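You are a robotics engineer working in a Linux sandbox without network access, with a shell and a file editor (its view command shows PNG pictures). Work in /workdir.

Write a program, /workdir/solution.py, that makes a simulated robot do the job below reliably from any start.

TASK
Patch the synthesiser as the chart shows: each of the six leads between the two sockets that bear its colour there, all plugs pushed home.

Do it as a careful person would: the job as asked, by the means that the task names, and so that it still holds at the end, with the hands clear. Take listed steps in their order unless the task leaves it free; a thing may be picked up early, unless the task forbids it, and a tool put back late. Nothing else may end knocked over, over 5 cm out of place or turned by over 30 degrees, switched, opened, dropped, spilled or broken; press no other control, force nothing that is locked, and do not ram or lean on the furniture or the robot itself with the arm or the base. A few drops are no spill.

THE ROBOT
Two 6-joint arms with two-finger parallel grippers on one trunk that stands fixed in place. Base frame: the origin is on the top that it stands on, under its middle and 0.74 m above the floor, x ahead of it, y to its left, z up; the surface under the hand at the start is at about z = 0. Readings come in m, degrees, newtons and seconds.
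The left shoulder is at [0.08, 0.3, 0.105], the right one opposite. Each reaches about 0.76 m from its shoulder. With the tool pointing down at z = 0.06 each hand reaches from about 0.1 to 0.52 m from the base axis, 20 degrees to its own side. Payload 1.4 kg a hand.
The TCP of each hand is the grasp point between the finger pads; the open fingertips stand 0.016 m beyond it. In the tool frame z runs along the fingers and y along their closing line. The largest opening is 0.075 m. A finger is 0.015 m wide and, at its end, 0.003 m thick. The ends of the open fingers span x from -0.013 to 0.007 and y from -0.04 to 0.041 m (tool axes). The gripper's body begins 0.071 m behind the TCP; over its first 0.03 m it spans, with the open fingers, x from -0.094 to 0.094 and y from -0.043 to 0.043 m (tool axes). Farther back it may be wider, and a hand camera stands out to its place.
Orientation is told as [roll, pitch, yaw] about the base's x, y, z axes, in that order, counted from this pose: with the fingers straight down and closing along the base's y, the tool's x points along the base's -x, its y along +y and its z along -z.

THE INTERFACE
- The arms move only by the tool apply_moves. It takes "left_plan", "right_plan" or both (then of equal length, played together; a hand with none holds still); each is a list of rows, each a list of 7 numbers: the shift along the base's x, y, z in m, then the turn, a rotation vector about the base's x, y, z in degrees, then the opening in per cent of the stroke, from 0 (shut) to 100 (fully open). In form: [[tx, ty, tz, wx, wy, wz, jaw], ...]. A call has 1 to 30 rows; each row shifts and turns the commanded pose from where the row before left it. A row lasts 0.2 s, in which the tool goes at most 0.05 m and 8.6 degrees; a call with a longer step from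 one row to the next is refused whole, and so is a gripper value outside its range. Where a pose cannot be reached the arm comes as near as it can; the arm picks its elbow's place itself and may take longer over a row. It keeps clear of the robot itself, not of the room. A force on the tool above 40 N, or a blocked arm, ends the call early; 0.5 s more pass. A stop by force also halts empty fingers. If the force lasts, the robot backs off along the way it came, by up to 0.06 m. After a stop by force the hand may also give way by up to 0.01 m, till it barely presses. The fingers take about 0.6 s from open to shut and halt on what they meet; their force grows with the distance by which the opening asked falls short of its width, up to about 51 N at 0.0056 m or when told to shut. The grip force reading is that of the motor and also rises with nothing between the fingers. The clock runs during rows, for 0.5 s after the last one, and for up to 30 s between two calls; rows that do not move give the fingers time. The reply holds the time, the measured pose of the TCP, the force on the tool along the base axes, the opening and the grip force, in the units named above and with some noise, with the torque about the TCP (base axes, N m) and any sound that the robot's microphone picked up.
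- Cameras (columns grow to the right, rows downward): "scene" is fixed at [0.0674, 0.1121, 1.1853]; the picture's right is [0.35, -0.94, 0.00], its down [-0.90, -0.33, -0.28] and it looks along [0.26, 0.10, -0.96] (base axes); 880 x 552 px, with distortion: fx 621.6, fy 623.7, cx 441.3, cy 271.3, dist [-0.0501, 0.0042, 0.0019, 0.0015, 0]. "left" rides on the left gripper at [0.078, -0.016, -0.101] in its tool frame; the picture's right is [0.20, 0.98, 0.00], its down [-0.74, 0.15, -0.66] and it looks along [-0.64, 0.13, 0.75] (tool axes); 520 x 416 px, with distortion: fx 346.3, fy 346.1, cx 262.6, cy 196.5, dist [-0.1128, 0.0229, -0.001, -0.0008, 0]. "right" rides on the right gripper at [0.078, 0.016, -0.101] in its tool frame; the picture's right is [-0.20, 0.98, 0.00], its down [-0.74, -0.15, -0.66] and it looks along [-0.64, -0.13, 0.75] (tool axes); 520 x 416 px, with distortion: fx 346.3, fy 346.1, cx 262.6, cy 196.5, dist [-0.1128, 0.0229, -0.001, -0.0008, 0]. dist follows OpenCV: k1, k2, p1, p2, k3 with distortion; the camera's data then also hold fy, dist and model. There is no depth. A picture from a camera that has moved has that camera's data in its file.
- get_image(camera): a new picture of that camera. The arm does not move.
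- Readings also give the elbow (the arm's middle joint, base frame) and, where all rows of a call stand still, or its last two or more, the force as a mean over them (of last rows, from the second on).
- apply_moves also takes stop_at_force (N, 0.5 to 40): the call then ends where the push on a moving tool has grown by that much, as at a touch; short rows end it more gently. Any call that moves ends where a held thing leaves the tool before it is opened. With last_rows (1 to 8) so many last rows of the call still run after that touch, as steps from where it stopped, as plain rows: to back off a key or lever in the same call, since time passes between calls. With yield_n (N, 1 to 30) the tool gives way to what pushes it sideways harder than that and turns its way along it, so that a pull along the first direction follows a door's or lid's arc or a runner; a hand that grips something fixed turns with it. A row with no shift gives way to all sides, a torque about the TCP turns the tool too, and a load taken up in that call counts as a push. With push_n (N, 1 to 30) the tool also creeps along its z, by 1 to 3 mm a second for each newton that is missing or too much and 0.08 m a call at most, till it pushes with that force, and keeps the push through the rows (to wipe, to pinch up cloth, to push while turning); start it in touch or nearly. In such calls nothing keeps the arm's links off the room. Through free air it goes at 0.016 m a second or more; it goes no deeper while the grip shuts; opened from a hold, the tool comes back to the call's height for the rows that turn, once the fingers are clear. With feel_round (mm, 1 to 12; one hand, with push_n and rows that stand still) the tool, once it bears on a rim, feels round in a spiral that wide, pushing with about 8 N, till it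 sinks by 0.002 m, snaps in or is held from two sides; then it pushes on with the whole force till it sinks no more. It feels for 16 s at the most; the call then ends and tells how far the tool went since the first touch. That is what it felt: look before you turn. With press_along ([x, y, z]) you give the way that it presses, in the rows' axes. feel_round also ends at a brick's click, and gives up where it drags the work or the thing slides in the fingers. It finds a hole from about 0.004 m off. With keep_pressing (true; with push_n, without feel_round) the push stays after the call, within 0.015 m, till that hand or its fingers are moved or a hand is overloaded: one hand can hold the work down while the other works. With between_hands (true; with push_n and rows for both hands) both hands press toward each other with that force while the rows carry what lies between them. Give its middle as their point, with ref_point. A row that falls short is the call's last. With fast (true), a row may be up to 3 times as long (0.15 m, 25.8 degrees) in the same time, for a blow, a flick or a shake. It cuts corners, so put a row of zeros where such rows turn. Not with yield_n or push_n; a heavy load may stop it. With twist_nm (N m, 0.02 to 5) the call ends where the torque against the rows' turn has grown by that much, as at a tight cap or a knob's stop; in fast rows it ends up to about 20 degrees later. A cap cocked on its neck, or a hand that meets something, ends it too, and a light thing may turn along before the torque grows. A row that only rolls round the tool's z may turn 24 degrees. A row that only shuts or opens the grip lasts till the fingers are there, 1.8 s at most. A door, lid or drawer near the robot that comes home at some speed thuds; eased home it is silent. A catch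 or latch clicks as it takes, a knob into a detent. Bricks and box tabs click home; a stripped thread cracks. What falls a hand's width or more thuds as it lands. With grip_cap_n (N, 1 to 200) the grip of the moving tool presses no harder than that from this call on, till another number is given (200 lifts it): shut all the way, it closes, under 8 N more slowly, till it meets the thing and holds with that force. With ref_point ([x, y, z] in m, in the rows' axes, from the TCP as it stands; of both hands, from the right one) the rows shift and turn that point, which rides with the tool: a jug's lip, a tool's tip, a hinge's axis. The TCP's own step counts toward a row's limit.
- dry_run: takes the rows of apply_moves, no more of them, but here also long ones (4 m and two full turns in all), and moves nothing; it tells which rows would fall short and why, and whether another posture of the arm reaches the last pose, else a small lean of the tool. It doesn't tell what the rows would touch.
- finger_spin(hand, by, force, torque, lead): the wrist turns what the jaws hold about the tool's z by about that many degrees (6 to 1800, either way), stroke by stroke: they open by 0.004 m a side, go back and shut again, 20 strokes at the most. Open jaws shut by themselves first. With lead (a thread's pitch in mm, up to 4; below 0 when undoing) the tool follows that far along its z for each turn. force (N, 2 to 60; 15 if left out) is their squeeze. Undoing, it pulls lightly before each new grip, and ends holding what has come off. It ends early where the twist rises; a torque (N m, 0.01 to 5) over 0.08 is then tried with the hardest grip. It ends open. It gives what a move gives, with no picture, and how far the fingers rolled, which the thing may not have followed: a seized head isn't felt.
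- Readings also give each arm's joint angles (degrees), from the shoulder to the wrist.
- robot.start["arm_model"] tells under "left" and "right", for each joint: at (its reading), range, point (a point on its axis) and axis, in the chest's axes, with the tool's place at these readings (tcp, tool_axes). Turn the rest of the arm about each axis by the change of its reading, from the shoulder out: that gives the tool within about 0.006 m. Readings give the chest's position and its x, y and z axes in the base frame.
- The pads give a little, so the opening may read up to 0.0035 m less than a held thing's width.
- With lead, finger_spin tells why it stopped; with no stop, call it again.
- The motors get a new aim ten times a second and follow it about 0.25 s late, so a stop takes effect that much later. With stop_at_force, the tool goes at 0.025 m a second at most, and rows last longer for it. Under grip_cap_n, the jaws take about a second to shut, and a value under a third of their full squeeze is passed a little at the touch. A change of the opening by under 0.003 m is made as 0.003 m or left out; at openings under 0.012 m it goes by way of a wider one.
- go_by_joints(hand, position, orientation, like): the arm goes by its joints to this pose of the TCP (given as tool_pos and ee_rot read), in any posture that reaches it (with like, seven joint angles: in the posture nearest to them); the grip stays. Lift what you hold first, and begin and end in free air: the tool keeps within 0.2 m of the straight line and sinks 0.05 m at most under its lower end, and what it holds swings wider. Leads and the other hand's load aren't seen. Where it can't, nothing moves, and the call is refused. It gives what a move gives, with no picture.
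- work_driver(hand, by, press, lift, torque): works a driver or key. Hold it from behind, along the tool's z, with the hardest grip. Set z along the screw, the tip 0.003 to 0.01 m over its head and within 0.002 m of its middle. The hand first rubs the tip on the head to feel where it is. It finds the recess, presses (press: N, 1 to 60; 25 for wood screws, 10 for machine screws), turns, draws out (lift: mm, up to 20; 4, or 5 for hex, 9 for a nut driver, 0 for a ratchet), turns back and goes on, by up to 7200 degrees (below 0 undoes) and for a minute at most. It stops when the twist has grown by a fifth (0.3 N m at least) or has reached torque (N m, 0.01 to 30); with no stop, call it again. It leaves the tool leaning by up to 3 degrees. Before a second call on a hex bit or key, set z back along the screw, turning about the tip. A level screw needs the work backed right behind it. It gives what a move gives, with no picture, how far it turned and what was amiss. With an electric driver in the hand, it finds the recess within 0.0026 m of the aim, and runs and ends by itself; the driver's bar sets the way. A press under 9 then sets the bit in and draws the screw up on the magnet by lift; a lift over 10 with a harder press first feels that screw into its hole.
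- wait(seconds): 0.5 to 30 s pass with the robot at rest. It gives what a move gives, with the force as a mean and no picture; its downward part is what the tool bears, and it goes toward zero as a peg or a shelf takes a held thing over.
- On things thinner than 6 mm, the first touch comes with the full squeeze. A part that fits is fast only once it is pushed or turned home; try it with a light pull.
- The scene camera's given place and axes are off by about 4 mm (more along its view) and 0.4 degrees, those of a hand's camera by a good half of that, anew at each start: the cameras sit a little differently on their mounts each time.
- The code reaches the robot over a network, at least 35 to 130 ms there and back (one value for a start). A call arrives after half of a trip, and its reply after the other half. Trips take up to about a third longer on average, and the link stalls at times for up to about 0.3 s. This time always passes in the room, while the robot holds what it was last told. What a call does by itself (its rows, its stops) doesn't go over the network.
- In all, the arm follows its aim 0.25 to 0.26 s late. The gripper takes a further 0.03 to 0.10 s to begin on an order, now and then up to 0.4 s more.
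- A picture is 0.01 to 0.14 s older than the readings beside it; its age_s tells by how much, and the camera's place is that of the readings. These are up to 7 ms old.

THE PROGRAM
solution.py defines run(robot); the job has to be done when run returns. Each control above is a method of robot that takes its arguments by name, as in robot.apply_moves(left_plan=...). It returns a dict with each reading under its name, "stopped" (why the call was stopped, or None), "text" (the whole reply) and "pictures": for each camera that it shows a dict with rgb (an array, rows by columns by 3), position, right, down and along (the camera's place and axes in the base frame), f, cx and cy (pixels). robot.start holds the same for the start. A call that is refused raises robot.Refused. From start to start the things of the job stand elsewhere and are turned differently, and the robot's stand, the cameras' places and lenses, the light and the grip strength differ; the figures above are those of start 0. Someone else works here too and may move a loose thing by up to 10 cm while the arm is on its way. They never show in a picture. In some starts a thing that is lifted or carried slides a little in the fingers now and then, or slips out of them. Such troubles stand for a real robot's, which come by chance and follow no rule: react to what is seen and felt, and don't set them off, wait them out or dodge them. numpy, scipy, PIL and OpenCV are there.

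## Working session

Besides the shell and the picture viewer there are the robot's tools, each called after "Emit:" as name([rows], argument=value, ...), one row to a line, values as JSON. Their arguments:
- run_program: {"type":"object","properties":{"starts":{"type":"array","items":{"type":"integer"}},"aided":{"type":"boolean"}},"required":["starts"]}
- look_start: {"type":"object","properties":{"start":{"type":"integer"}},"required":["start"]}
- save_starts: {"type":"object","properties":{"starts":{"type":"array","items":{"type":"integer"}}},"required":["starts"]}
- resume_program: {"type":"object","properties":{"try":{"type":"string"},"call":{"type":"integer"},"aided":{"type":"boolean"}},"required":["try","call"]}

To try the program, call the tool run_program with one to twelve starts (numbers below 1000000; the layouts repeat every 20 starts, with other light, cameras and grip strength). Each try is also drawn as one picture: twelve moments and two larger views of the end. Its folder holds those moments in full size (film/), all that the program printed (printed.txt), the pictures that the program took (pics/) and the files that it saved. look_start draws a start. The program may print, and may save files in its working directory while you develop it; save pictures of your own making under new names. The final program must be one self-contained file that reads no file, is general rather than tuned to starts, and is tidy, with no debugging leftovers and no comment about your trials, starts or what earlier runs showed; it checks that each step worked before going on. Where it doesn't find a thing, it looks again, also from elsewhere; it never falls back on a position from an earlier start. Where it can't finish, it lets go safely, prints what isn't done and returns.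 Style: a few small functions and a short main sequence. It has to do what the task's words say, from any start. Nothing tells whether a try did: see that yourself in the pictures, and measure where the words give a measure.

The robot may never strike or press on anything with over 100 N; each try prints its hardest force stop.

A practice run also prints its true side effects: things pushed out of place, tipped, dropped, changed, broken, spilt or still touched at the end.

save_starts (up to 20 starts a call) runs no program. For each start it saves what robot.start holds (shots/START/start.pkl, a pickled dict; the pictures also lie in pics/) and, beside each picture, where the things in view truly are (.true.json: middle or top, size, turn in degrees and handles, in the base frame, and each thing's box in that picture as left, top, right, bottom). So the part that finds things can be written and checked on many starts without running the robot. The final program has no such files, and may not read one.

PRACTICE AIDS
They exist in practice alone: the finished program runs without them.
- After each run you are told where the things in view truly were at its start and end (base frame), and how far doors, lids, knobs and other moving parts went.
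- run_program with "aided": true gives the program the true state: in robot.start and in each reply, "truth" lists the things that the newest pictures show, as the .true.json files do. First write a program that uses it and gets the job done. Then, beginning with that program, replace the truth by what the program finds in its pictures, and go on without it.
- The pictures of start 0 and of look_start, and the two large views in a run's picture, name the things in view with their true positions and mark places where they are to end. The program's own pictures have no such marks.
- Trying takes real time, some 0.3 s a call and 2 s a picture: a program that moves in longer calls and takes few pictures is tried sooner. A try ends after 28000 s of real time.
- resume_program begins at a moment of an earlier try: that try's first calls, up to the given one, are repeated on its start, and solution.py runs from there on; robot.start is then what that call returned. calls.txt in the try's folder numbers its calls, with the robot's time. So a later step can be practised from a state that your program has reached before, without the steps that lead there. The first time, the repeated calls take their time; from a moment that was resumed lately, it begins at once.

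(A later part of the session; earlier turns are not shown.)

```bash
cd /workdir && cat p2_see.py
```

```text
# The synthesiser, in its own axes: from the middle of the socket grid, x away from the robot.
COLUMNS, ROWS, COLUMN_PITCH, ROW_PITCH = 6, 3, 0.046, 0.036
SOCKETS = list(itertools.product(range(COLUMNS), range(ROWS)))
PANEL_Z, BOARD_Z, LOOPS_Z = 0.061, 0.009, 0.21           # plugged leads stand in loops up to that height
CASE = np.array([[-0.066, -0.15], [0.105, 0.15]])
BOARD = np.array([[-0.16, -0.375], [0.14, 0.375]])
KNOB_X, KNOB_TOP = 0.083, 0.014
MAP_CORNER, MAP_SIZE, MAP_PIXEL = np.array([-0.064, -0.136, 0]), (264, 544), 0.0005
# The chart behind it shows the panel a little enlarged.
CHART_FOOT, CHART_UP, CHART_MIDDLE, CHART_SCALE = np.array([0.19, 0, -PANEL_Z]), heading(0, -60), 0.148, 1.25
WOOD_HUE = 50
# A plug, from the middle of its body: rings of (place along it, half of a flat, corner radius).
PIN_TIP, BODY_HALF, PLUG_HALF = 0.026, 0.012, 0.006
PLUG_PARTS = [[(end * place, 0.0035, radius) for end in (1, -1)
               for place, radius in ((0.012, 0.0005), (0.0112, 0.0018), (0.0098, 0.0025))],
              [(-0.012, 0, 0.0042), (-0.024, 0, 0.0026)],
              [(-0.024, 0, 0.0018), (-0.030, 0, 0.0018)]]


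def blur(image, sigma):
    return cv2.GaussianBlur(image, (0, 0), sigma)


def ramp(x):
    return np.clip(0.5 + 0.5 * x, 0, 1)


def peaks(score, least, spacing):
    """Rows and columns of the local maxima."""
    return np.argwhere((score > least) & (score == cv2.dilate(score, np.ones((spacing, spacing)))))


def refined(score, row, column):
    """The place (column, row) of a maximum to a fraction of a pixel."""
    lines = score[row, column - 1:column + 2], score[row - 1:row + 2, column]
    return [at + (a - c) / (2 * (a - 2 * b + c) - 1e-9) for at, (a, b, c) in zip((column, row), lines)]


def crisp(rgb):
    """The picture with its grain smoothed and its blurred edges made steps again."""
    smooth, window = blur(rgb, 0.8), np.ones((5, 5))
    low, high = cv2.erode(smooth, window), cv2.dilate(smooth, window)
    share = ((smooth - low).sum(2) / ((high - low).sum(2) + 1e-3))[..., None]
    edge = (high - low).min(2, keepdims=True) > 20
    return np.where(edge, np.where(share < 0.5, low, high), smooth)


def tint(rgb):
    """Hue and saturation of white-balanced colours as complex numbers; shade leaves them alike."""
    r, g, b = np.moveaxis(rgb, -1, 0)
    return (r - g + 1j * (r + g - 2 * b) / 3 ** 0.5) / (r + g + b + 3)


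def hue_gap(a, b):
    return np.abs(np.angle(a * np.conj(b), deg=True))


class View:
    """An undistorted picture of a hand camera and where it was taken from."""

    def __init__(self, arm, camera):
        self.arm = arm
        self.K = np.array([[camera["f"], 0, camera["cx"]], [0, camera["fy"], camera["cy"]], [0, 0, 1]])
        self.size = camera["rgb"].shape[1::-1]
        maps = cv2.initUndistortRectifyMap(self.K, np.array(camera["dist"]), None, self.K, self.size, cv2.CV_32FC1)
        self.rgb = cv2.remap(camera["rgb"], *maps, cv2.INTER_CUBIC).astype(np.float32)
        R = camera_axes(camera) @ arm.mount[1].T
        self.read = camera["position"] - R @ arm.mount[0], R
        self.place, self.axes = arm.camera_pose(*arm.true_pose(self.read))
        self.open = np.ones(self.size[::-1], np.float32)          # 1 where no gripper hides the room
        self.open[int(0.77 * self.size[1]):] = 0
        self.hide_fingers(*self.tool(), arm.width)
        self.masks, self.tints = {}, None

    def tool(self):
        offset, axes = self.arm.camera_pose(np.zeros(3), np.eye(3))
        R = self.axes @ axes.T
        return self.place - R @ offset, R

    def pixels(self, points):
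        seen = (points - self.place) @ self.axes @ self.K.T
        return seen[..., :2] / np.maximum(seen[..., 2:], 1e-3)

    def at_height(self, pixel, z):
        ray = self.axes @ np.linalg.solve(self.K, np.r_[pixel, 1])
        return self.place + ray * (z - self.place[2]) / min(ray[2], -1e-3)

    def scale(self, point):
        """Pixels per metre at this point."""
        return self.K[0, 0] / max((point - self.place) @ self.axes[:, 2], 1e-3)

    def hide_fingers(self, p, R, width):
        for finger in finger_points(width):
            for station in range(len(finger) - 1):
                corners = self.pixels(p + finger[station:station + 2].reshape(-1, 3) @ R.T)
                outline = cv2.convexHull(np.clip(corners, -5000, 5000).astype(np.int32))
                cv2.fillConvexPoly(self.open, outline, 0)
                cv2.polylines(self.open, [outline], True, 0, 6)

    def shows(self, points):
        pixels = np.clip(self.pixels(points), 0, np.subtract(self.size, 1)).astype(int)
        inside = ((pixels > 8) & (pixels < np.subtract(self.size, 8))).all(-1)
        return inside & (self.open[pixels[..., 1], pixels[..., 0]] > 0)

    def flat(self, image, corner, across, down, size):
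        """`image` as it lies on a plane; `across` and `down` are the steps of one pixel there."""
        H = self.K @ self.axes.T @ np.column_stack([across, down, corner - self.place])
        return cv2.warpPerspective(image, H, size, flags=cv2.INTER_LINEAR | cv2.WARP_INVERSE_MAP)

    def colour(self, colour):
        """How surely each pixel has this lead's colour, from 0 to 1."""
        if self.tints is None:
            self.tints = tint(crisp(self.rgb) / self.arm.white.astype(np.float32))
        if colour not in self.masks:
            tints = self.tints
            woody = hue_gap(colour, np.exp(1j * np.radians(WOOD_HUE))) < 40
            least, hues = (0.7, 12) if woody else (0.5, 24)
            mask = ramp((abs(tints) / abs(colour) - least) / 0.15) * ramp((hues - hue_gap(tints, colour)) / 3)
            self.masks[colour] = blur((mask * (self.rgb.max(2) > 5)).astype(np.float32), 0.6)
        return self.masks[colour]


def socket_place(column, row):
    return np.array([((ROWS - 1) / 2 - row) * ROW_PITCH, ((COLUMNS - 1) / 2 - column) * COLUMN_PITCH, 0])


def socket_marks(view, around):
    """Points at panel height where the picture shows a dark hole in a ring."""
    radius = np.hypot(*np.mgrid[-15:16, -15:16]) * MAP_PIXEL
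    pattern = -0.9 / (1 + np.exp((radius - 0.0026) / 0.0003)) - 0.45 * np.exp(-((radius - 0.0055) / 0.0006) ** 2)
    corner, size = around - [0.17, 0.3, 0], (680, 1200)
    grey = view.flat(view.rgb.mean(2), corner, X * MAP_PIXEL, Y * MAP_PIXEL, size)
    score = cv2.matchTemplate(grey, pattern.astype(np.float32), cv2.TM_CCOEFF_NORMED)
    marks = [corner + np.r_[np.add(refined(score, row, column), 15), 0] * MAP_PIXEL
             for row, column in peaks(score[1:-1, 1:-1], 0.6, 15) + 1
             if grey[row:row + 31, column:column + 31].std() > 4]
    return np.array([mark for mark in marks if view.shows(mark)]).reshape(-1, 3)


def lattice(marks):
    """The largest set of marks that are neighbours as sockets are: {mark's index: (column, row)}."""
    best, pitch = {}, np.array([ROW_PITCH, COLUMN_PITCH])
    for seed in range(len(marks)):
        cells, queue = {seed: (0, 0)}, [seed]
        for i in queue:
            for across, down in ((1, 0), (-1, 0), (0, 1), (0, -1)):
                misses = np.linalg.norm((marks - marks[i])[:, :2] / pitch + [down, across], axis=1)
                j, cell = misses.argmin(), (cells[i][0] + across, cells[i][1] + down)
                if misses[j] < 0.3 and j not in cells and cell not in cells.values():
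                    cells[j] = cell
                    queue.append(j)
        best = max(best, cells, key=len)
    return best


def sight_grid(view, origin, whole):
    """The camera's pose in the synthesiser's axes from the socket grid, or None."""
    marks = socket_marks(view, origin)
    found = lattice(marks)
    if len(found) < 8:
        return None
    cells = np.array(list(found.values()))
    cells -= cells.min(0)
    spare = np.array([COLUMNS, ROWS]) - 1 - cells.max(0)
    if spare.min() < 0 or spare[1] > 1 or whole and spare.any():
        return None
    points, pixels = np.array([socket_place(*cell) for cell in cells]), view.pixels(marks[list(found)])
    guess = cv2.Rodrigues(view.axes.T)[0], (view.axes.T @ (origin - view.place)).reshape(3, 1)
    _, spin, offset = cv2.solvePnP(points, pixels, view.K, None, *guess, True)
    if np.std(cv2.projectPoints(points, spin, offset, view.K, None)[0][:, 0] - pixels) > 0.25:
        return None
    axes = cv2.Rodrigues(spin)[0].T
    place = -axes @ offset.ravel()

    def doubt(shift):
        """Sockets that would be in sight but were not found, and the way from the arm's own belief."""
        unfound = np.array([socket_place(*cell) - shift for cell in SOCKETS]) - place
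        return (view.shows(unfound @ axes @ view.axes.T + view.place).sum()
                + (distance(origin + place + shift, view.place) / 0.02) ** 2)

    shifts = [socket_place(*cell) - socket_place(0, 0) for cell in np.ndindex(*spare + 1)]
    return place + min(shifts, key=doubt), axes


class Synth:
    """Where the synthesiser stands, how its panel looks and which plugs are in it."""

    def __init__(self, origin):
        self.origin, self.axes = origin, np.eye(3)
        self.sightings = []              # (view, the camera's pose in the synthesiser's axes)
        self.colours = []
        self.plugged = {}                # socket: colour

    def point(self, local):
        return self.origin + local @ self.axes.T

    def local(self, points):
        return (points - self.origin) @ self.axes

    def socket(self, socket):
        return self.point(socket_place(*socket))

    def outside(self, points, box):
        """How far points lie outside a rectangle on the table; below zero inside it."""
        xy = self.local(points)[..., :2]
        return np.maximum(box[0] - xy, xy - box[1]).max(-1)

    def ground(self, points):
        """The height of what lies under these points."""
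        return np.where(self.outside(points, CASE) < 0, PANEL_Z, BOARD_Z * (self.outside(points, BOARD) < 0))

    def intrusion(self, points):
        """How far these points of a moving hand would have to rise to be well off the ground and the loops."""
        heights = [self.ground(points) + 0.08]
        for socket in self.plugged:
            aside = np.linalg.norm((points - self.socket(socket))[..., :2], axis=-1)
            heights.append(np.interp(aside, (0.1, 0.17), (LOOPS_Z, 0.08)))
        return np.maximum(0, np.max(heights, axis=0) - points[..., 2])

    def calibrate(self, arms):
        """Fit the synthesiser's pose and the arms' errors to all sightings of the grid."""
        usual = np.tile([1, 0.7, 0.7, 3, 1.5, 4, 0.2, 0.2, 0.2, 0.0015, 0.0015, 0.002, 0.03, 0.03, 0.01], len(arms))
        usual, ahead = np.r_[1, 1, 0.3, 1, 30, usual], 0.135 * Z

        def adopt(x):
            x = x * usual
            self.origin, self.axes = np.r_[x[:2], PANEL_Z], turn(x[2:5])
            for arm, errors in zip(arms, x[5:].reshape(len(arms), -1)):
                arm.errors = errors

        def misfit(x):
            adopt(x)
            misses = [x] + [(arm.true_pose(arm.first)[0] - arm.first[0]) / 0.005 for arm in arms]
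            for view, (place, axes) in self.sightings:
                p, R = view.arm.camera_pose(*view.arm.true_pose(view.read))
                misses += [(self.point(place + axes @ ahead) - p - R @ ahead) / 0.0007,
                           turn_vector(self.axes @ axes @ R.T) / 0.2]
            return np.concatenate(misses)

        start = np.concatenate([self.origin[:2], turn_vector(self.axes)] + [arm.errors for arm in arms])
        adopt(least_squares(misfit, start / usual, loss="soft_l1", f_scale=3, max_nfev=8).x)
        for view, (place, axes) in self.sightings:
            view.place, view.axes = self.point(place), self.axes @ axes

    def on_panel(self, view, image, margin=0):
        corner = self.point(MAP_CORNER - (X + Y) * margin * MAP_PIXEL)
        return view.flat(image, corner, *self.axes.T[:2] * MAP_PIXEL, np.add(MAP_SIZE, 2 * margin))

    def print_on_panel(self, view, margin=0):
        """The panel's lettering from above, free of light and shade, and where it is in sight."""
        grey = self.on_panel(view, view.rgb.mean(2), margin)
        paper = blur(cv2.dilate(grey, np.ones((15, 15))), 5)
        bare = view.open * (sum(view.colour(colour) for colour in self.colours) < 0.3)
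        return grey / (paper + 1), cv2.erode(self.on_panel(view, bare, margin), np.ones((3, 3))) > 0.99

    def learn_panel(self, arms):
        """Make a map of the empty panel and take each camera's white from it."""
        prints = [self.print_on_panel(view) for view, _ in self.sightings]
        weights = [seen * view.scale(self.origin) ** 4 for (_, seen), (view, _) in zip(prints, self.sightings)]
        total = sum(weights) + 1
        self.map = ((sum(w * image for w, (image, _) in zip(weights, prints)) + 1) / total).astype(np.float32)
        for arm in arms:
            white = np.median(np.concatenate([self.on_panel(view, view.rgb)[seen] for (_, seen), (view, _)
                                              in zip(prints, self.sightings) if view.arm is arm]), axis=0)
            arm.white = white / white.mean()

    def locate(self, view):
        """Put the view's pose right by the lettering between the cables; False if too little shows."""
        image, seen = self.print_on_panel(view)
        half, reach, points, matches = 14, 12, [], []
        for row, column in itertools.product(*(range(half, n - half, half) for n in image.shape)):
            patch = np.s_[row - half:row + half + 1, column - half:column + half + 1]
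            top, left = max(row - half - reach, 0), max(column - half - reach, 0)
            if not seen[patch].all() or image[patch].std() < 0.07:
                continue
            region = self.map[top:row + half + reach + 1, left:column + half + reach + 1]
            score = cv2.matchTemplate(region, image[patch], cv2.TM_CCOEFF_NORMED)
            i, j = np.unravel_index(score.argmax(), score.shape)
            if score[i, j] > 0.75 and 0 < i < score.shape[0] - 1 and 0 < j < score.shape[1] - 1:
                points.append([*np.add(refined(score, i, j), [left + half, top + half]), 0])
                matches.append([column, row, 0])
        if len(points) < 8:
            return False
        points, matches = (self.point(MAP_CORNER + np.array(a) * MAP_PIXEL) for a in (points, matches))
        pixels, place, axes = view.pixels(matches), view.place, view.axes

        def misfit(x):
            view.place, view.axes = place + x[:3] * 0.002, turn(x[3:] * 0.4) @ axes
            return np.r_[x, (view.pixels(points) - pixels).ravel() / 0.5]

        rough = least_squares(misfit, np.zeros(6), loss="soft_l1").x
        misses = misfit(least_squares(misfit, rough, loss="cauchy").x)[6:].reshape(-1, 2)
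        if (np.linalg.norm(misses, axis=1) < 2).sum() >= max(8, len(points) / 2):
            return True
        view.place, view.axes = place, axes
        return False

    def seek(self, view):
        """Find the panel anew, as after a push to the synthesiser; False if it does not show."""
        origin, axes, margin, fits = self.origin, self.axes, 240, []
        for swing in np.arange(-30, 31, 1.5):
            self.axes = turn(Z * swing) @ axes
            image, seen = self.print_on_panel(view, margin)
            scores = cv2.matchTemplate(blur(np.where(seen, image, 1), 2), blur(self.map, 2), cv2.TM_CCOEFF_NORMED)
            _, score, _, at = cv2.minMaxLoc(scores)
            fits.append((score, self.point(np.r_[np.subtract(at, margin), 0] * MAP_PIXEL), self.axes))
        _, self.origin, self.axes = max(fits, key=lambda fit: fit[0])
        if self.locate(view):
            return True
        self.origin, self.axes = origin, axes
        return False


def chart_tints(view, synth):
    """{socket: its tint on the chart}, for the sockets that this view shows clearly."""
    pixel, size = 0.001, (560, 320)
    across, down = -synth.axes[:, 1] * pixel, -synth.axes @ CHART_UP * pixel
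    corner = synth.point(CHART_FOOT + CHART_UP * CHART_MIDDLE) - across * size[0] / 2 - down * size[1] / 2
    image = blur(view.flat(view.rgb, corner, across, down, size), 1.5) / view.arm.white
    seen = cv2.erode(view.flat(view.open, corner, across, down, size), np.ones((7, 7))) > 0.99
    tints, grey = tint(image), image.mean(2)
    strong = blur(np.minimum(abs(tints), 0.3) * seen, 2)
    dark = seen * (0.7 - blur(grey, 3) / (cv2.morphologyEx(grey, cv2.MORPH_CLOSE, np.ones((31, 31))) + 1))
    grid = np.array([socket_place(*socket) for socket in SOCKETS])
    knobs = grid[::ROWS] * Y + KNOB_X * X
    layouts = np.array(list(itertools.product(np.arange(0.9, 1.11, 0.02), np.arange(-0.06, 0.07, 0.02),
                                              range(-100, 101, 2), range(-30, 31, 2))))

    def spots(points, layouts):
        """Rows and columns of the panel's points on a chart so scaled, turned and shifted."""
        scale, skew, right, lower = layouts.T[..., None]
        at = -(points[:, 1] + 1j * points[:, 0]) * CHART_SCALE / pixel * (scale + 1j * skew) + right + 1j * lower
        return (at.imag + size[1] / 2).astype(int), (at.real + size[0] / 2).astype(int)

    best = layouts[(strong[spots(grid, layouts)].sum(1) + dark[spots(knobs, layouts)].sum(1)).argmax()]
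    at, discs = spots(grid, best), dark[spots(knobs, best)]
    if discs.min() < -0.1 or (discs > 0).sum() < 4 or discs[0] <= 0 >= discs[-1] or (strong[at] > 0.15).sum() < 7:
        return {}
    return {socket: complex(value) for socket, value, clear in zip(SOCKETS, tints[at], seen[at]) if clear}


def pair_up(tints):
    """{colour: its two sockets}, or None unless the tints tell six leads."""
    marked, leads = {socket: value for socket, value in tints.items() if abs(value) > 0.15}, {}
    for value in marked.values():
        alike = [other for other in marked if hue_gap(marked[other], value) < 9]
        if len(alike) != 2:
            return None
        leads[(marked[alike[0]] + marked[alike[1]]) / 2] = alike
    return leads if len(leads) == 6 else None


def ring(place, half, radius):
    angles = np.radians(np.arange(15, 360, 30))
    circle = np.column_stack([np.cos(angles), np.sin(angles)])
    return np.column_stack([np.sign(circle) * half + circle * radius, np.full(len(angles), place)])


PLUG_SHAPE = [np.concatenate([ring(*r) for r in part]) for part in PLUG_PARTS]


class Plug:
    """A plug's pose: the middle of its body, and axes with z toward the pin and y across a flat."""

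    def __init__(self, middle, axis, flat=None):
        flat = np.cross(Z, axis) if flat is None else flat
        self.middle, self.axes = np.asarray(middle, float), frame(axis, np.cross(flat, axis))
        self.axis = self.axes[:, 2]
        self.tip = self.middle + PIN_TIP * self.axis

    def moved(self, shift, swing=0.0, dip=0.0):
        return Plug(self.middle + shift, heading(bearing(self.axis) + swing, dip - np.degrees(np.arcsin(self.axis[2]))))

    def carried(self, p, R):
        """This plug, given in tool axes, with the tool at this pose."""
        return Plug(p + R @ self.middle, R @ self.axis, R @ self.axes[:, 1])

    def shifted(self, by):
        return Plug(self.middle + by, self.axis, self.axes[:, 1])

    def angle(self):
        """The angle from the fingers to this plug, given in tool axes; above 0 toward the camera."""
        return np.degrees(np.arctan2(self.axis[0], self.axis[2]))

    def parts(self):
        return [self.middle + part @ self.axes.T for part in PLUG_SHAPE]

    def depth(self, view, pixels):
        """How many pixels deep these pixels lie inside the plug's outline."""
        depths = []
        for part in self.parts():
            hull = cv2.convexHull(view.pixels(part).astype(np.float32))[:, 0]
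            edges = np.roll(hull, -1, axis=0) - hull
            inward = edges[:, ::-1] * [-1, 1] / (np.linalg.norm(edges, axis=1, keepdims=True) + 1e-9)
            depths.append((inward @ pixels.T - (inward * hull).sum(1, keepdims=True)).min(0))
        return np.max(depths, axis=0)


class Patch:
    """The pixels of one view round a plug, to hold its outline against. Where fingers are, they weigh `hidden`."""

    def __init__(self, view, colour, colours, middle, size=0.036, hidden=0.0):
        self.view, self.scale = view, view.scale(middle)
        centre, radius = view.pixels(middle), size * self.scale
        stride = 1 + int(radius / 60)
        low = np.clip(centre - radius, 0, view.size).astype(int)
        high = np.clip(centre + radius, 0, view.size).astype(int)
        rows, columns = np.mgrid[low[1]:high[1]:stride, low[0]:high[0]:stride].reshape(2, -1)
        mine = view.colour(colour)[rows, columns]
        others = sum(view.colour(other)[rows, columns] for other in colours if other != colour)
        weights = np.where(mine > 0.5, 1, np.maximum(view.open[rows, columns], hidden) * (others < 0.5))
        use = weights > 0
        self.pixels, self.mine, self.weights = np.column_stack([columns, rows])[use].astype(float), mine[use], weights[use]
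        self.full_area = 0.28 * (radius / stride) ** 2

    def misfit(self, plug, softness=1.5):
        return (ramp(plug.depth(self.view, self.pixels) / softness) - self.mine) * self.weights / self.full_area ** 0.5

    def match(self, plug):
        """1 where the colour fills the outline and ends there, 0 or less where it doesn't."""
        depth = np.where(self.weights == 1, plug.depth(self.view, self.pixels), 0)
        inside, border = depth > 0.5, (depth < -1) & (depth > -1 - 0.003 * self.scale)
        if inside.sum() < 0.15 * self.full_area or not border.any():
            return 0.0
        return self.mine[inside].mean() - self.mine[border].mean()


def fit_plug(patches, plug_at, count, beliefs=lambda plug: []):
    """The plug, out of those that `plug_at` gives for `count` numbers near 0, that fits best."""
    def misfit(x, softness):
        plug = plug_at(x)
        return np.concatenate([x * 0.005, beliefs(plug)] + [patch.misfit(plug, softness) for patch in patches])

    x = np.zeros(count)
    for softness in (4, 1.5):
        x = least_squares(lambda y: misfit(y - 10, softness), x + 10, diff_step=0.01, max_nfev=10, ftol=1e-4).x - 10
    return plug_at(x)


def fit_loose_plug(views, colour, synth, guess):
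    """A lying plug's pose from one or more views, and how well the worst of them bears it out."""
    patches = [Patch(view, colour, synth.colours, guess.middle) for view in views]

    def rests(plug):
        above = min(plug.tip[2] - 0.002, *np.concatenate(plug.parts())[:, 2]) - synth.ground(plug.middle)
        return [above * (3 if len(views) > 1 else 50),
                plug.axis[2] * (1 if plug.axis[2] > 0 else 0.02 if len(views) > 1 else 0.2)]

    starts = [Plug(guess.middle, heading(bearing(guess.axis), dip)) for dip in (3, 30)[:len(views)]]
    fits = [fit_plug(patches, lambda x: start.moved(x[:3] * 0.002, 5 * x[3], 5 * x[4]), 5, rests) for start in starts]
    plug = min(fits, key=lambda fit: sum(np.square(patch.misfit(fit)).sum() for patch in patches))
    return plug, min(patch.match(plug) for patch in patches)


def refit(view, colour, synth, guess, pivot, sure, stiffness):
    """A plug's pose put right by a close view.

    One view tells no distance, so the plug is shifted least along the line of sight and along `sure`.
    `stiffness` is how hard it is to turn about `pivot`, and how hard the other way."""
    patch = Patch(view, colour, synth.colours, guess.middle, 0.034, hidden=0.4)
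    sight = unit(guess.middle - view.place)
    shifts = frame(sight + sure * np.sign(sure @ sight), view.axes[:, 0])[:, :2] * 0.002
    sideways = unit(np.cross(pivot, guess.axis))

    def varied(x):
        R = turn(5 * (pivot * x[2] + sideways * x[3]))
        return Plug(guess.middle + shifts @ x[:2], R @ guess.axis, R @ guess.axes[:, 1])

    def beliefs(plug):
        """It has not turned much, and fingers hide its back rather than its front."""
        turned = np.array([sideways, pivot]) @ (plug.axis - guess.axis)
        return np.r_[turned * stiffness, 6 * ((plug.middle - guess.middle) @ guess.axis + 0.03)]

    def rough(x):
        plug = varied(x)
        return np.square(np.r_[patch.misfit(plug, 4), beliefs(plug), x * 0.02]).sum()

    start = min(map(np.array, itertools.product(range(-8, 9, 2), range(-8, 9, 2), range(-9, 10, 3), [0])), key=rough)
    plug = fit_plug([patch], lambda x: varied(start + x), 4, beliefs)
    return plug, patch.match(plug)


def loose_plugs(view, colour, synth):
    """The plugs of this colour that lie in sight and are in no socket."""
    mask = (view.colour(colour) > 0.5).astype(np.uint8)
    thickness = blur(cv2.distanceTransform(mask, cv2.DIST_L2, cv2.DIST_MASK_PRECISE), 1.5)
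    standing = [view.pixels(synth.socket(s) + Z * h) for s, c in synth.plugged.items() if c == colour
                for h in (0.005, 0.015, 0.025)]
    found = []
    for row, column in sorted(peaks(thickness, 1.2, 7), key=lambda at: -thickness[tuple(at)])[:25]:
        pixel = np.array([column, row], float)
        for level in (PANEL_Z, BOARD_Z, 0):
            middle = view.at_height(pixel, level + PLUG_HALF)
            if synth.ground(middle) >= level:
                break
        size = view.scale(middle) * PLUG_HALF
        behind = synth.local(middle) - CHART_FOOT
        if (not 0.45 < thickness[row, column] / size < 1.5 or distance(middle, view.place) > 0.65
                or behind[0] > 0 and abs(behind[1]) < 0.24
                or any(distance(pixel, spot) < 1.3 * size for spot in standing)
                or any(distance(middle, plug.middle) < 0.012 for plug in found)):
            continue
        patch = Patch(view, colour, synth.colours, middle)
        guesses = sorted((Plug(middle, heading(angle)) for angle in range(0, 360, 20)),
                         key=lambda plug: np.square(patch.misfit(plug)).sum())
        if patch.match(guesses[0]) < 0.3:
            continue
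        turned = next(guess for guess in guesses if guess.axis @ guesses[0].axis < -0.7)
        plug, match = min((fit_loose_plug([view], colour, synth, guess) for guess in (guesses[0], turned)),
                          key=lambda fit: np.square(patch.misfit(fit[0])).sum())
        if match > 0.6 and all(distance(plug.middle, other.middle) > 0.009 for other in found):
            found.append(plug)
    return found


def in_fingers(grip, width):
    """The plug in tool axes when it is gripped so; a wide opening means that the pads are on its edges."""
    angle, place = grip
    axis = turn(Y * angle) @ Z
    return Plug(-axis * place, axis, turn(axis * 45 * (width > 0.013)) @ Y)


def held_plug(view, colour, synth, guess, on_panel=False):
    """The plug in the fingers, in tool axes, by its front edge. It shows its distance only `on_panel`."""
    p, R = view.tool()
    start = guess.carried(p, R)
    across = frame(start.middle - view.place, view.axes[:, 0])[:, :2]
    patch = Patch(view, colour, synth.colours, p - 0.014 * across[:, 1], 0.014, hidden=1)

    def plug_at(x):
        shift = across @ x * 0.002
        if on_panel:
            tip, eye = synth.local(start.tip + shift)[2], synth.local(view.place)[2]
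            shift += (start.tip + shift - view.place) * tip / (eye - tip)
        return start.shifted(shift)

    first = min(np.outer(range(-5, 6), (0, 1)), key=lambda x: np.square(patch.misfit(plug_at(x), 4)).sum())
    plug = fit_plug([patch], lambda x: plug_at(first + x), 2)
    return guess.shifted((plug.middle - start.middle) @ R), patch.match(plug)


def seated(view, synth, socket):
    """Whether the view shows this socket's plug standing in it, and all the way down."""
    plugs = [Plug(synth.socket(socket) + Z * (BODY_HALF + gap), -synth.axes[:, 2], Y) for gap in (0, 0.004, 0.008, 0.012)]
    patch = Patch(view, synth.plugged[socket], synth.colours, plugs[0].middle)
    best = min(plugs, key=lambda plug: np.square(patch.misfit(plug)).sum())
    return best is plugs[0] and patch.match(best) > 0.5
```

```bash
cd /workdir && cat p3_plan.py && cat dev.py
```

```text
# Grips: the angle from the fingers to the plug, and the pads' place along the plug.
UPRIGHT, BY_PIN = (16, 0.001), (122, 0.021)
BODY_GRIPS = [(angle, -0.002) for angle in (30, 45, 60, 70, 80, 90, 100, -30, -45, -55, -65, -75)]
PIN_GRIPS = [(angle, 0.021) for angle in (114, 122, 130)]
CARRY_GRIPS = [(sign * angle, -0.002) for sign in (1, -1) for angle in range(45, 136, 15)]
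OPEN, HOVER, SWING, TETHER = 0.026, 0.04, 32, 0.22
TOUCH, PUSH, PULL, STIFFNESS = 14, 19, -10, 750          # newtons, and the arm's newtons per metre
ROCKING = np.interp(range(30), (1, 3, 8, 15, 24, 29), (0, 5, -7.5, 10, -12.5, 0))
ATTITUDES = Rotation.random(12000, random_state=0).as_matrix()
MEETING_SPOTS = np.array(list(itertools.product((0.2, 0.25, 0.3, 0.35), np.arange(-0.1, 0.36, 0.05), (0.17, 0.22, 0.26, 0.3))))


def fixtures(synth):
    """Points on the case, its knobs and plugs, the chart and the pole between the arms."""
    top = np.array([[x, y, 0] for x in np.linspace(*CASE[:, 0], 18) for y in np.linspace(*CASE[:, 1], 31)])
    rim = top[(top[:, :2] == CASE[:, None]).any((0, 2))]
    knobs = [ring(KNOB_TOP, 0, 0.012) + socket_place(column, 0) * Y + KNOB_X * X for column in range(COLUMNS)]
    plugs = [ring(z, 0, radius) + socket_place(*socket) for socket in synth.plugged
             for z, radius in ((0.012, 0.007), (0.024, 0.007), (0.04, 0.003))]
    chart = [CHART_FOOT + CHART_UP * up + Y * y for up in np.arange(0, 0.3, 0.03) for y in np.arange(-0.26, 0.27, 0.04)]
    pole = [ring(z, 0, 0.06) for z in np.arange(0.01, 0.4, 0.04)]
    return np.concatenate([synth.point(np.concatenate([rim, rim - 0.025 * Z, *knobs, *plugs, chart])), *pole])


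def clearance(synth, things, p, R, opening):
    """How far the gripper stays off these points and, but for its fingertips, off the ground."""
    x, y, z = ((things - p) @ R).T
    back, front, thickness = (np.interp(-z, -FINGER[:, 0, 2], a) for a in (*FINGER[:, :, 0].T, FINGER[:, 0, 1]))
    solids = ([back - x, x - front, abs(y) - opening / 2 - thickness, z - 0.004, -0.085 - z],
              [-0.094 - x, x - 0.02, abs(y) - 0.043, z + 0.068, -0.2 - z],
              [-x, x - 0.1, abs(y) - 0.04, z + 0.1, -0.15 - z])
    outline = p + np.concatenate([BODY, finger_points(opening)[:, 1:].reshape(-1, 3)]) @ R.T
    return min(*(np.max(sides, axis=0).min() for sides in solids), (outline[:, 2] - synth.ground(outline)).min())


def risk(arm, synth, things, poses, opening):
    """0 for poses well in reach and clear of things, more near the limits, infinite beyond them."""
    slack = min(arm.slack(*pose) for pose in poses)
    gap = min(clearance(synth, things, *pose, opening) for pose in poses) if slack > 2 else 0
    if gap < 0.002:
        return np.inf
    return max(0, 1 - slack / 8) + 2 * max(0, 1 - gap / 0.012)


def gripping(middle, axes, grip, back=0.0, swing=0.0):
    """The pose that grips a plug with these axes so, or stands back and swings away from it."""
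    R = axes @ turn(-Y * (grip[0] + swing))
    return middle + axes[..., 2] * grip[1] - R[..., 2] * back, R


def from_above(plug, grip, lean=0):
    """The axes of a lying plug for a hand that takes it from above, leaning sideways."""
    return frame(plug.axis, turn(plug.axis * lean) @ Z * np.sign(grip[0]))


def first_look(arm, synth, things, middle, axes, grip):
    """A pose that sees the plug from another side than the grip does, as broadside as may be."""
    plans = []
    for swing, lean in ((-SWING, 0), (SWING, 0), (0, -30), (0, 30), (-20, 0), (20, 0), (0, 0)):
        pose = gripping(middle, axes @ turn(Z * lean), grip, HOVER, swing)
        sight = unit(middle - arm.camera_pose(*pose)[0])
        plans.append((risk(arm, synth, things, [pose], OPEN) + abs(sight @ axes[:, 2]) - np.hypot(swing, lean) / 15, pose))
    return min(plans, key=lambda plan: plan[0])[1]


def picks(arm, synth, things, plug, grips):
    """The ways to take a lying plug with one of these grips as (cost, grip, lean), best first."""
    found = []
    for grip, lean in itertools.product(grips, (0, -12, 12, -24, 24)):
        poses = [gripping(plug.middle, from_above(plug, grip, lean), grip, back) for back in (0, HOVER)]
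        slant = (np.degrees(np.arccos(-poses[0][1][2, 2])) / 50) ** 2
        found.append((risk(arm, synth, things, poses, OPEN) + slant + (lean / 20) ** 2 + 0.2 * (grip[0] < 0), grip, lean))
    return sorted(pick for pick in found if pick[0] < np.inf)


def best_pick(arms, synth, things, plug):
    """The best way to take a plug for plugging in, by its body with the left hand or by its pin with the right."""
    left, right = arms
    plans = [(cost, left, *way) for cost, *way in picks(left, synth, things, plug, BODY_GRIPS)]
    plans += [(cost + 6 * abs(plug.axis[2]), right, *way) for cost, *way in picks(right, synth, things, plug, PIN_GRIPS)]
    return min(plans, key=lambda plan: plan[0], default=(np.inf,))


def laying_places(synth, anchor):
    """Free spots on the board round the synthesiser that a lead reaches from `anchor`."""
    spots = [(-0.135, y) for y in np.arange(-0.25, 0.26, 0.05)] + [(x, y) for x in (-0.08, -0.02) for y in (-0.23, 0.23)]
    spots = [synth.point(np.array([x, y, 0])) * [1, 1, 0] + Z * (BOARD_Z + PLUG_HALF) for x, y in spots]
    return [spot for spot in spots if anchor is None or distance(spot, anchor) < TETHER]


def best_ferry(arms, synth, things, plug, anchor):
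    """How to move a plug to where the left hand takes it well: (cost, arm, grip, lean, pose to let go at)."""
    places = [Plug(spot, heading(angle)) for spot in laying_places(synth, anchor) for angle in range(0, 360, 45)]
    costs = [min(picks(arms[0], synth, things, place, BODY_GRIPS[2::3]), default=(np.inf,))[0] for place in places]
    plans = []
    for arm in arms:
        for cost, grip, lean in picks(arm, synth, things, plug, CARRY_GRIPS)[:8]:
            for place_cost, place in zip(costs, places):
                poses = [gripping(place.middle, from_above(place, grip), grip, back) for back in (0, HOVER)]
                way = 4 * distance(plug.middle, place.middle) + 0.6 * distance(plug.axis, place.axis)
                plans.append((cost + place_cost + way + risk(arm, synth, things, poses, OPEN), arm, grip, lean, poses[0]))
    return min(plans, key=lambda plan: plan[0], default=(np.inf,))


def meeting(arms, synth, spot, grips, other_end, tied):
    """The best way for the hands to share a plug at this spot: its cost and the plug's axes for each of them."""
    axes = np.concatenate([np.stack([ATTITUDES, ATTITUDES @ turn(Z * roll)], 1) for roll in (90, -90)])
    cost = np.zeros(len(axes))
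    for i, grip in enumerate(grips):
        fingers = axes[:, i] @ turn(-Y * grip[0])[:, 2]
        likely = (fingers[:, 2] < 0.2) & (fingers @ arms[i].outward(spot) > 0.15)
        axes, cost = axes[likely], cost[likely]
    stances = [[(0, 0), (HOVER, swing)] if swing else [(0, 0)] for swing in (SWING * (grips[0] == UPRIGHT), -SWING)]
    for i, (arm, grip) in enumerate(zip(arms, grips)):
        slack = np.min([arm.slack(*gripping(spot, axes[:, i], grip, *stance)) for stance in stances[i]], axis=0)
        axes, cost = axes[slack > 4], (cost + 2 * np.maximum(0, 1 - slack / 16))[slack > 4]
    for i, grip in enumerate(grips):
        for stance in stances[i]:
            p, R = gripping(spot, axes[:, i], grip, *stance)
            outline = p[:, None] + np.r_[BODY, [-HAND]] @ R.swapaxes(1, 2)
            cost += 50 * synth.intrusion(outline).max(1)
    span = np.linalg.norm(spot - 0.04 * axes[:, 0, :, 2] - other_end, axis=1)
    cost += 4 * span + (60 if tied else 10) * np.maximum(0, span - TETHER)
    return (cost.min(), dict(zip(arms, axes[cost.argmin()]))) if len(cost) else (np.inf, None)


def best_meetings(arms, synth, stages, other_end, tied):
    """A spot where the hands can share a plug with each of these pairs of grips, and how they do."""
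    plans = []
    for spot in sorted(MEETING_SPOTS, key=lambda spot: distance(spot[:2], other_end[:2]))[:72]:
        costs, ways = zip(*(meeting(arms, synth, spot, grips, other_end, tied) for grips in stages))
        plans.append((sum(costs), spot, ways))
    cost, *plan = min(plans, key=lambda plan: plan[0])
    if cost == np.inf:
        raise Trouble("the hands cannot meet")
    return plan


def push_axes(arm, synth, held, socket):
    """The tool's axes that hold the plug square over this socket, with room to push and rock it."""
    things, target, plans = fixtures(synth), synth.socket(socket), []
    for swing in range(-90, 91, 15):
        R = frame(-synth.axes[:, 2], turn(Z * swing) @ -arm.outward(target)) @ turn(-Y * held.angle())
        poses = [(target + Z * z - R @ held.tip, R) for z in (-0.014, 0.015, 0.045)]
        room = min(arm.slack(target - Z * (PUSH / STIFFNESS + 0.01) - tilted @ held.tip, tilted)
                   for tilted in (R @ turn(Y * tilt) for tilt in (-6, 6)))
        plans.append((risk(arm, synth, things, poses, 0.022) + max(0, 1 - room / 2) + (swing / 60) ** 2, R))
    cost, R = min(plans, key=lambda plan: plan[0])
    if cost == np.inf:
        raise Trouble("the socket is out of reach")
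    return R


def route(synth, sockets, lying):
    """A lead's sockets in the order of work, and the side (1 is left) on which its second plug is to wait.

    That plug needs slack to lie flat on the board, so the first socket has to be near that side."""
    side = np.sign(synth.local(lying)[1])
    if max(socket_place(*socket)[1] * side for socket in sockets) < 0:
        side = -side
    return sorted(sockets, key=lambda socket: -socket_place(*socket)[1] * side), side


# ---- development hooks (never part of the final file)
import pickle as _pk, time as _tm, sys as _sys, traceback as _tb
np.set_printoptions(precision=4,suppress=True,linewidth=200)
FORCE={}; LOG=[]; EV=[]; JOB=[]; CALLS=[0]; T0=_tm.time(); SIMT=[0]
def cname(c):
    h=np.angle(c,deg=True)%360
    return min({'red':28,'orange':54,'yellow':79,'green':170,'blue':245,'purple':305}.items(),key=lambda kv:abs(kv[1]-h))[0]
def ev(*a): EV.append(f"{SIMT[0]:.0f}/{_tm.time()-T0:.0f} c{CALLS[0]} v{len(LOG)-1} "+' '.join(str(x) for x in a))
class _Robot:
    def __init__(s,r): s.r=r; s.start=r.start; s.Refused=r.Refused
    def __getattr__(s,n):
        f=getattr(s.r,n)
        def g(**k):
            if _tm.time()-T0>MAXT[0]: raise Abort()
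            CALLS[0]+=1; r=f(**k); SIMT[0]=r.get('time',SIMT[0]); s.last=r
            if n=='apply_moves':
                FORCE.update({a:r[a+'_ft_force'] for a in ('left','right')})
                x=[l for l in r['text'].split('\n') if not l.strip().startswith(('left_','right_','chest','time','stops so far')) and 'allow a turn' not in l and l.strip()]
                if x or r['stopped']: ev('  !',r['stopped'],str(x)[:200],*([r[a+k] for a in ('left','right') for k in ('_tool_pos','_ee_rot','_ft_force')] if r['stopped'] else []))
            return r
        return g
def _devlook(self):
    r=self.robot.get_image(camera=self.name); pic=r['pictures'][self.name]
    v=View(self,pic); v.truth=r.get('truth'); v.n=len(LOG)
    f=_sys._getframe(1); tag=f.f_code.co_name+'<'+f.f_back.f_code.co_name
    s=JOB[0].synth
    LOG.append(dict(cam=self.name,pic={**pic,'rgb':cv2.imencode('.png',pic['rgb'])[1]},width=self.width,errors=self.errors.copy(),white=self.white.copy(),truth=v.truth,tag=tag,mount=self.mount,foot=self.foot,plugged=dict(s.plugged),call=CALLS[0],force=FORCE.get(self.name)))
    return v
Arm.look=_devlook
def _mm(v): return (np.asarray(v)*1000).round(1)
def _pl(p): return f"{_mm(p.middle).round()} h{bearing(p.axis):.0f} d{-np.degrees(np.arcsin(p.axis[2])):.0f}"
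def _wrap(name,fmt,obj=None):
    f=getattr(obj,name) if obj else globals()[name]
    def g(*a,**k):
        r=f(*a,**k); t=fmt(r,*a,**k)
        if t: ev(name,t)
        return r
    if obj: setattr(obj,name,g)
    else: globals()[name]=g
def _held(r,view,colour,synth,guess,on_panel=False):
    LOG[view.n].update(colour=colour,guess=(guess.middle,guess.angle()),held=(r[0].middle,r[0].axes),on_panel=on_panel,pose=(view.place,view.axes),located=getattr(view,'located',None))
    P_,R_=view.tool(); p=r[0].carried(P_,R_); loc=synth.local(p.tip); so=min(SOCKETS,key=lambda s:distance(socket_place(*s),loc))
    tr=[t for t in view.truth or [] if t['name']==cname(colour)+' plug']
    tr=min(tr,key=lambda t:distance(t['centre'],p.middle)) if tr else None
    return (f"T{tr['tilt']}/{tr['yaw']:.0f}/z{tr['centre'][2]*1000:.0f} lean{np.degrees(np.arctan2(-R_[2,0],-R_[2,2])):.0f} " if tr else '')+f"{cname(colour)} {_mm(r[0].middle)} a{r[0].angle():.0f} m{r[1]:.2f}"+(f" tip{so}{_mm(loc-socket_place(*so))} tilt{np.degrees(np.arccos(-p.axis@synth.axes[:,2])):.0f}{'' if view.located else ' NOLOC'} F{LOG[view.n]['force'][2]}"+(' PANEL' if on_panel else '') if hasattr(view,'located') else '')
_wrap('held_plug',_held)
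_wrap('locate',lambda r,s,v:setattr(v,'located',r),Synth)
_wrap('loose_plugs',lambda r,v,c,s:r and cname(c)+' '+'; '.join(map(_pl,r)))
_wrap('fit_loose_plug',lambda r,vs,c,s,g:len(vs)>1 and _pl(r[0])+f' m{r[1]:.2f}')
def _rh(r,v,colour,synth,guess,pivot,sure,*k):
    LOG[v.n].update(plug=(r[0].middle,r[0].axes),colour=colour,open=cv2.imencode('.png',(v.open*255).astype(np.uint8))[1],guess=(guess.middle,guess.axes),pivot=pivot,sure=sure,k=k)
    tr=[t for t in v.truth or [] if t['name']==cname(colour)+' plug']
    tr=min(tr,key=lambda t:distance(t['centre'],r[0].middle)) if tr else None
    e=f" err{_mm((r[0].middle+r[0].axis*0.001-tr['centre'])@r[0].axes).round()} T{tr['tilt']}/{tr['yaw']+90:.0f}" if tr else ''
    return f"{v.arm.name[0]}{'L' if pivot is Z else 'H'} d{_mm((r[0].middle-guess.middle)@guess.axes)} t{np.degrees(np.arccos(min(1,r[0].axis@guess.axis))):.0f} m{r[1]:.2f} {_pl(r[0])}"+e+f" q{inverse(v.arm.foot,*v.read).round().astype(int)}"
_wrap('refit',_rh)
_wrap('grip',lambda r,a,o,*k:o==0 and f'{a.name} w{a.width}',Arm)
_wrap('pair_up',lambda r,*a:str(r and {cname(c):s for c,s in r.items()}))
_wrap('best_meetings',lambda r,arms,s,st,o,t:f"span{distance(r[0],o)*1000:.0f} "+' '.join(_pl(Plug(r[0],w[arms[0]][:,2])) for w in r[1]))
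_wrap('best_ferry',lambda r,*a:f"{r[0]:.1f}"+(f" {r[1].name} a{r[2][0]} l{r[3]} to {_mm(r[4][0]).round()}" if len(r)>1 else ''))
_wrap('take',lambda r,s,c,p,arm,a,l:f"{arm.name} a{a[0]} l{l} w{arm.width}",Patcher)
_wrap('plug_in',lambda r,s,c,so:f"===== {cname(c)} {so}",Patcher)
_wrap('seek',lambda r,s,v:f'{r} {_mm(s.origin)}',Synth)
_wrap('seated',lambda r,v,s,so:not r and f'{so} no')
_wrap('inspect',lambda r,s:f'redo {s.redo} n{len(s.synth.plugged)}',Patcher)
_wrap('unplug',lambda r,s,so:f"{so}",Patcher)
_rock=Patcher.press
def _r(s,held,load,tilts,done=snapped):
    out=[]; a=s.left; z0=held.carried(*a.true_pose()).tip[2]-s.synth.origin[2]
    def d(t):
        r=done(t); out.append(f"{(held.carried(*a.true_pose()).tip[2]-s.synth.origin[2])*1000:.1f}/{FORCE['left'][2]:.0f}"); return r
    r=_rock(s,held,load,tilts,d); ev('rock',load,f'{z0*1000:.1f}:',' '.join(out),r); return r
Patcher.press=_r
STATE={}; MAXT=[3300]; MAXTROUBLE=[6]
def snap(**kw):
    j=JOB[0]
    STATE[CALLS[0]]=_pk.dumps(dict(arms=[{k:v for k,v in a.__dict__.items() if k not in('robot','room')} for a in j.arms],synth={k:v for k,v in j.synth.__dict__.items() if k not in('sightings','map')},job={k:v for k,v in j.__dict__.items() if k not in('left','right','arms','synth')},**kw))
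def restore(robot,run,call):
    import glob
    D=_pk.load(open(sorted(glob.glob(f'/workdir/runs/{run}*'))[-1]+'/state.pkl','rb')); S=_pk.loads(D['state'][call])
    j=Patcher.__new__(Patcher); JOB.append(j); j.left,j.right=j.arms=Arm.__new__(Arm),Arm.__new__(Arm)
    for a,d in zip(j.arms,S['arms']): a.__dict__.update(d); a.robot=robot; a.errors=np.r_[a.errors,0,0,0][:15]
    j.synth=Synth(None); j.synth.__dict__.update(S['synth']); j.synth.map=D['map']; j.__dict__.update(S['job']); j.left.room=j.right.room=j.synth; CALLS[0]=call
    return j,S
_take=Patcher.take
def _t(s,c,*a):
    h=_take(s,c,*a); snap(colour=c,holder=h[0].name,grip=h[1]); return h
_ph=Patcher.push_home
def _h(s,c,so):
    snap(colour=c,socket=so); return _ph(s,c,so)
Patcher.push_home=_h
_fetch=Patcher.fetch
def _p(s,c):
    snap(colour=c); ev('----- start',cname(c)); return _fetch(s,c)
Patcher.fetch=_p
_chart=Patcher.chart
def _c(s): s.leads=_chart(s); return s.leads
Patcher.chart=_c
_init=Patcher.__init__
def _i(s,r): _init(s,r); JOB.append(s)
Patcher.__init__=_i
_print=print
def print(*a):
    ev('PRINT',*a); _print(f'[{SIMT[0]:.0f}s v{len(LOG)-1}]',*a); MAXTROUBLE[0]-=1
    if MAXTROUBLE[0]==0: raise Abort()
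class Abort(BaseException): pass
_run=run
def run(robot):
    try: _run(_Robot(robot))
    except Abort: _print('ABORT')
    except Exception: _print(_tb.format_exc()[-500:])
    finally:
        j=JOB[0]; s=j.synth
        _pk.dump(dict(log=LOG,origin=s.origin,axes=s.axes,map=getattr(s,'map',None),colours=s.colours,errors={a.name:a.errors for a in j.arms},white={a.name:a.white for a in j.arms}),open('log.pkl','wb'))
        _pk.dump(dict(state=STATE,map=getattr(s,'map',None)),open('state.pkl','wb'))
        open('ev.txt','w').write('\n'.join(EV)+'\n')
        _print('plugged',len(s.plugged),'views',len(LOG),'calls',CALLS[0],'real',round(_tm.time()-T0))
```

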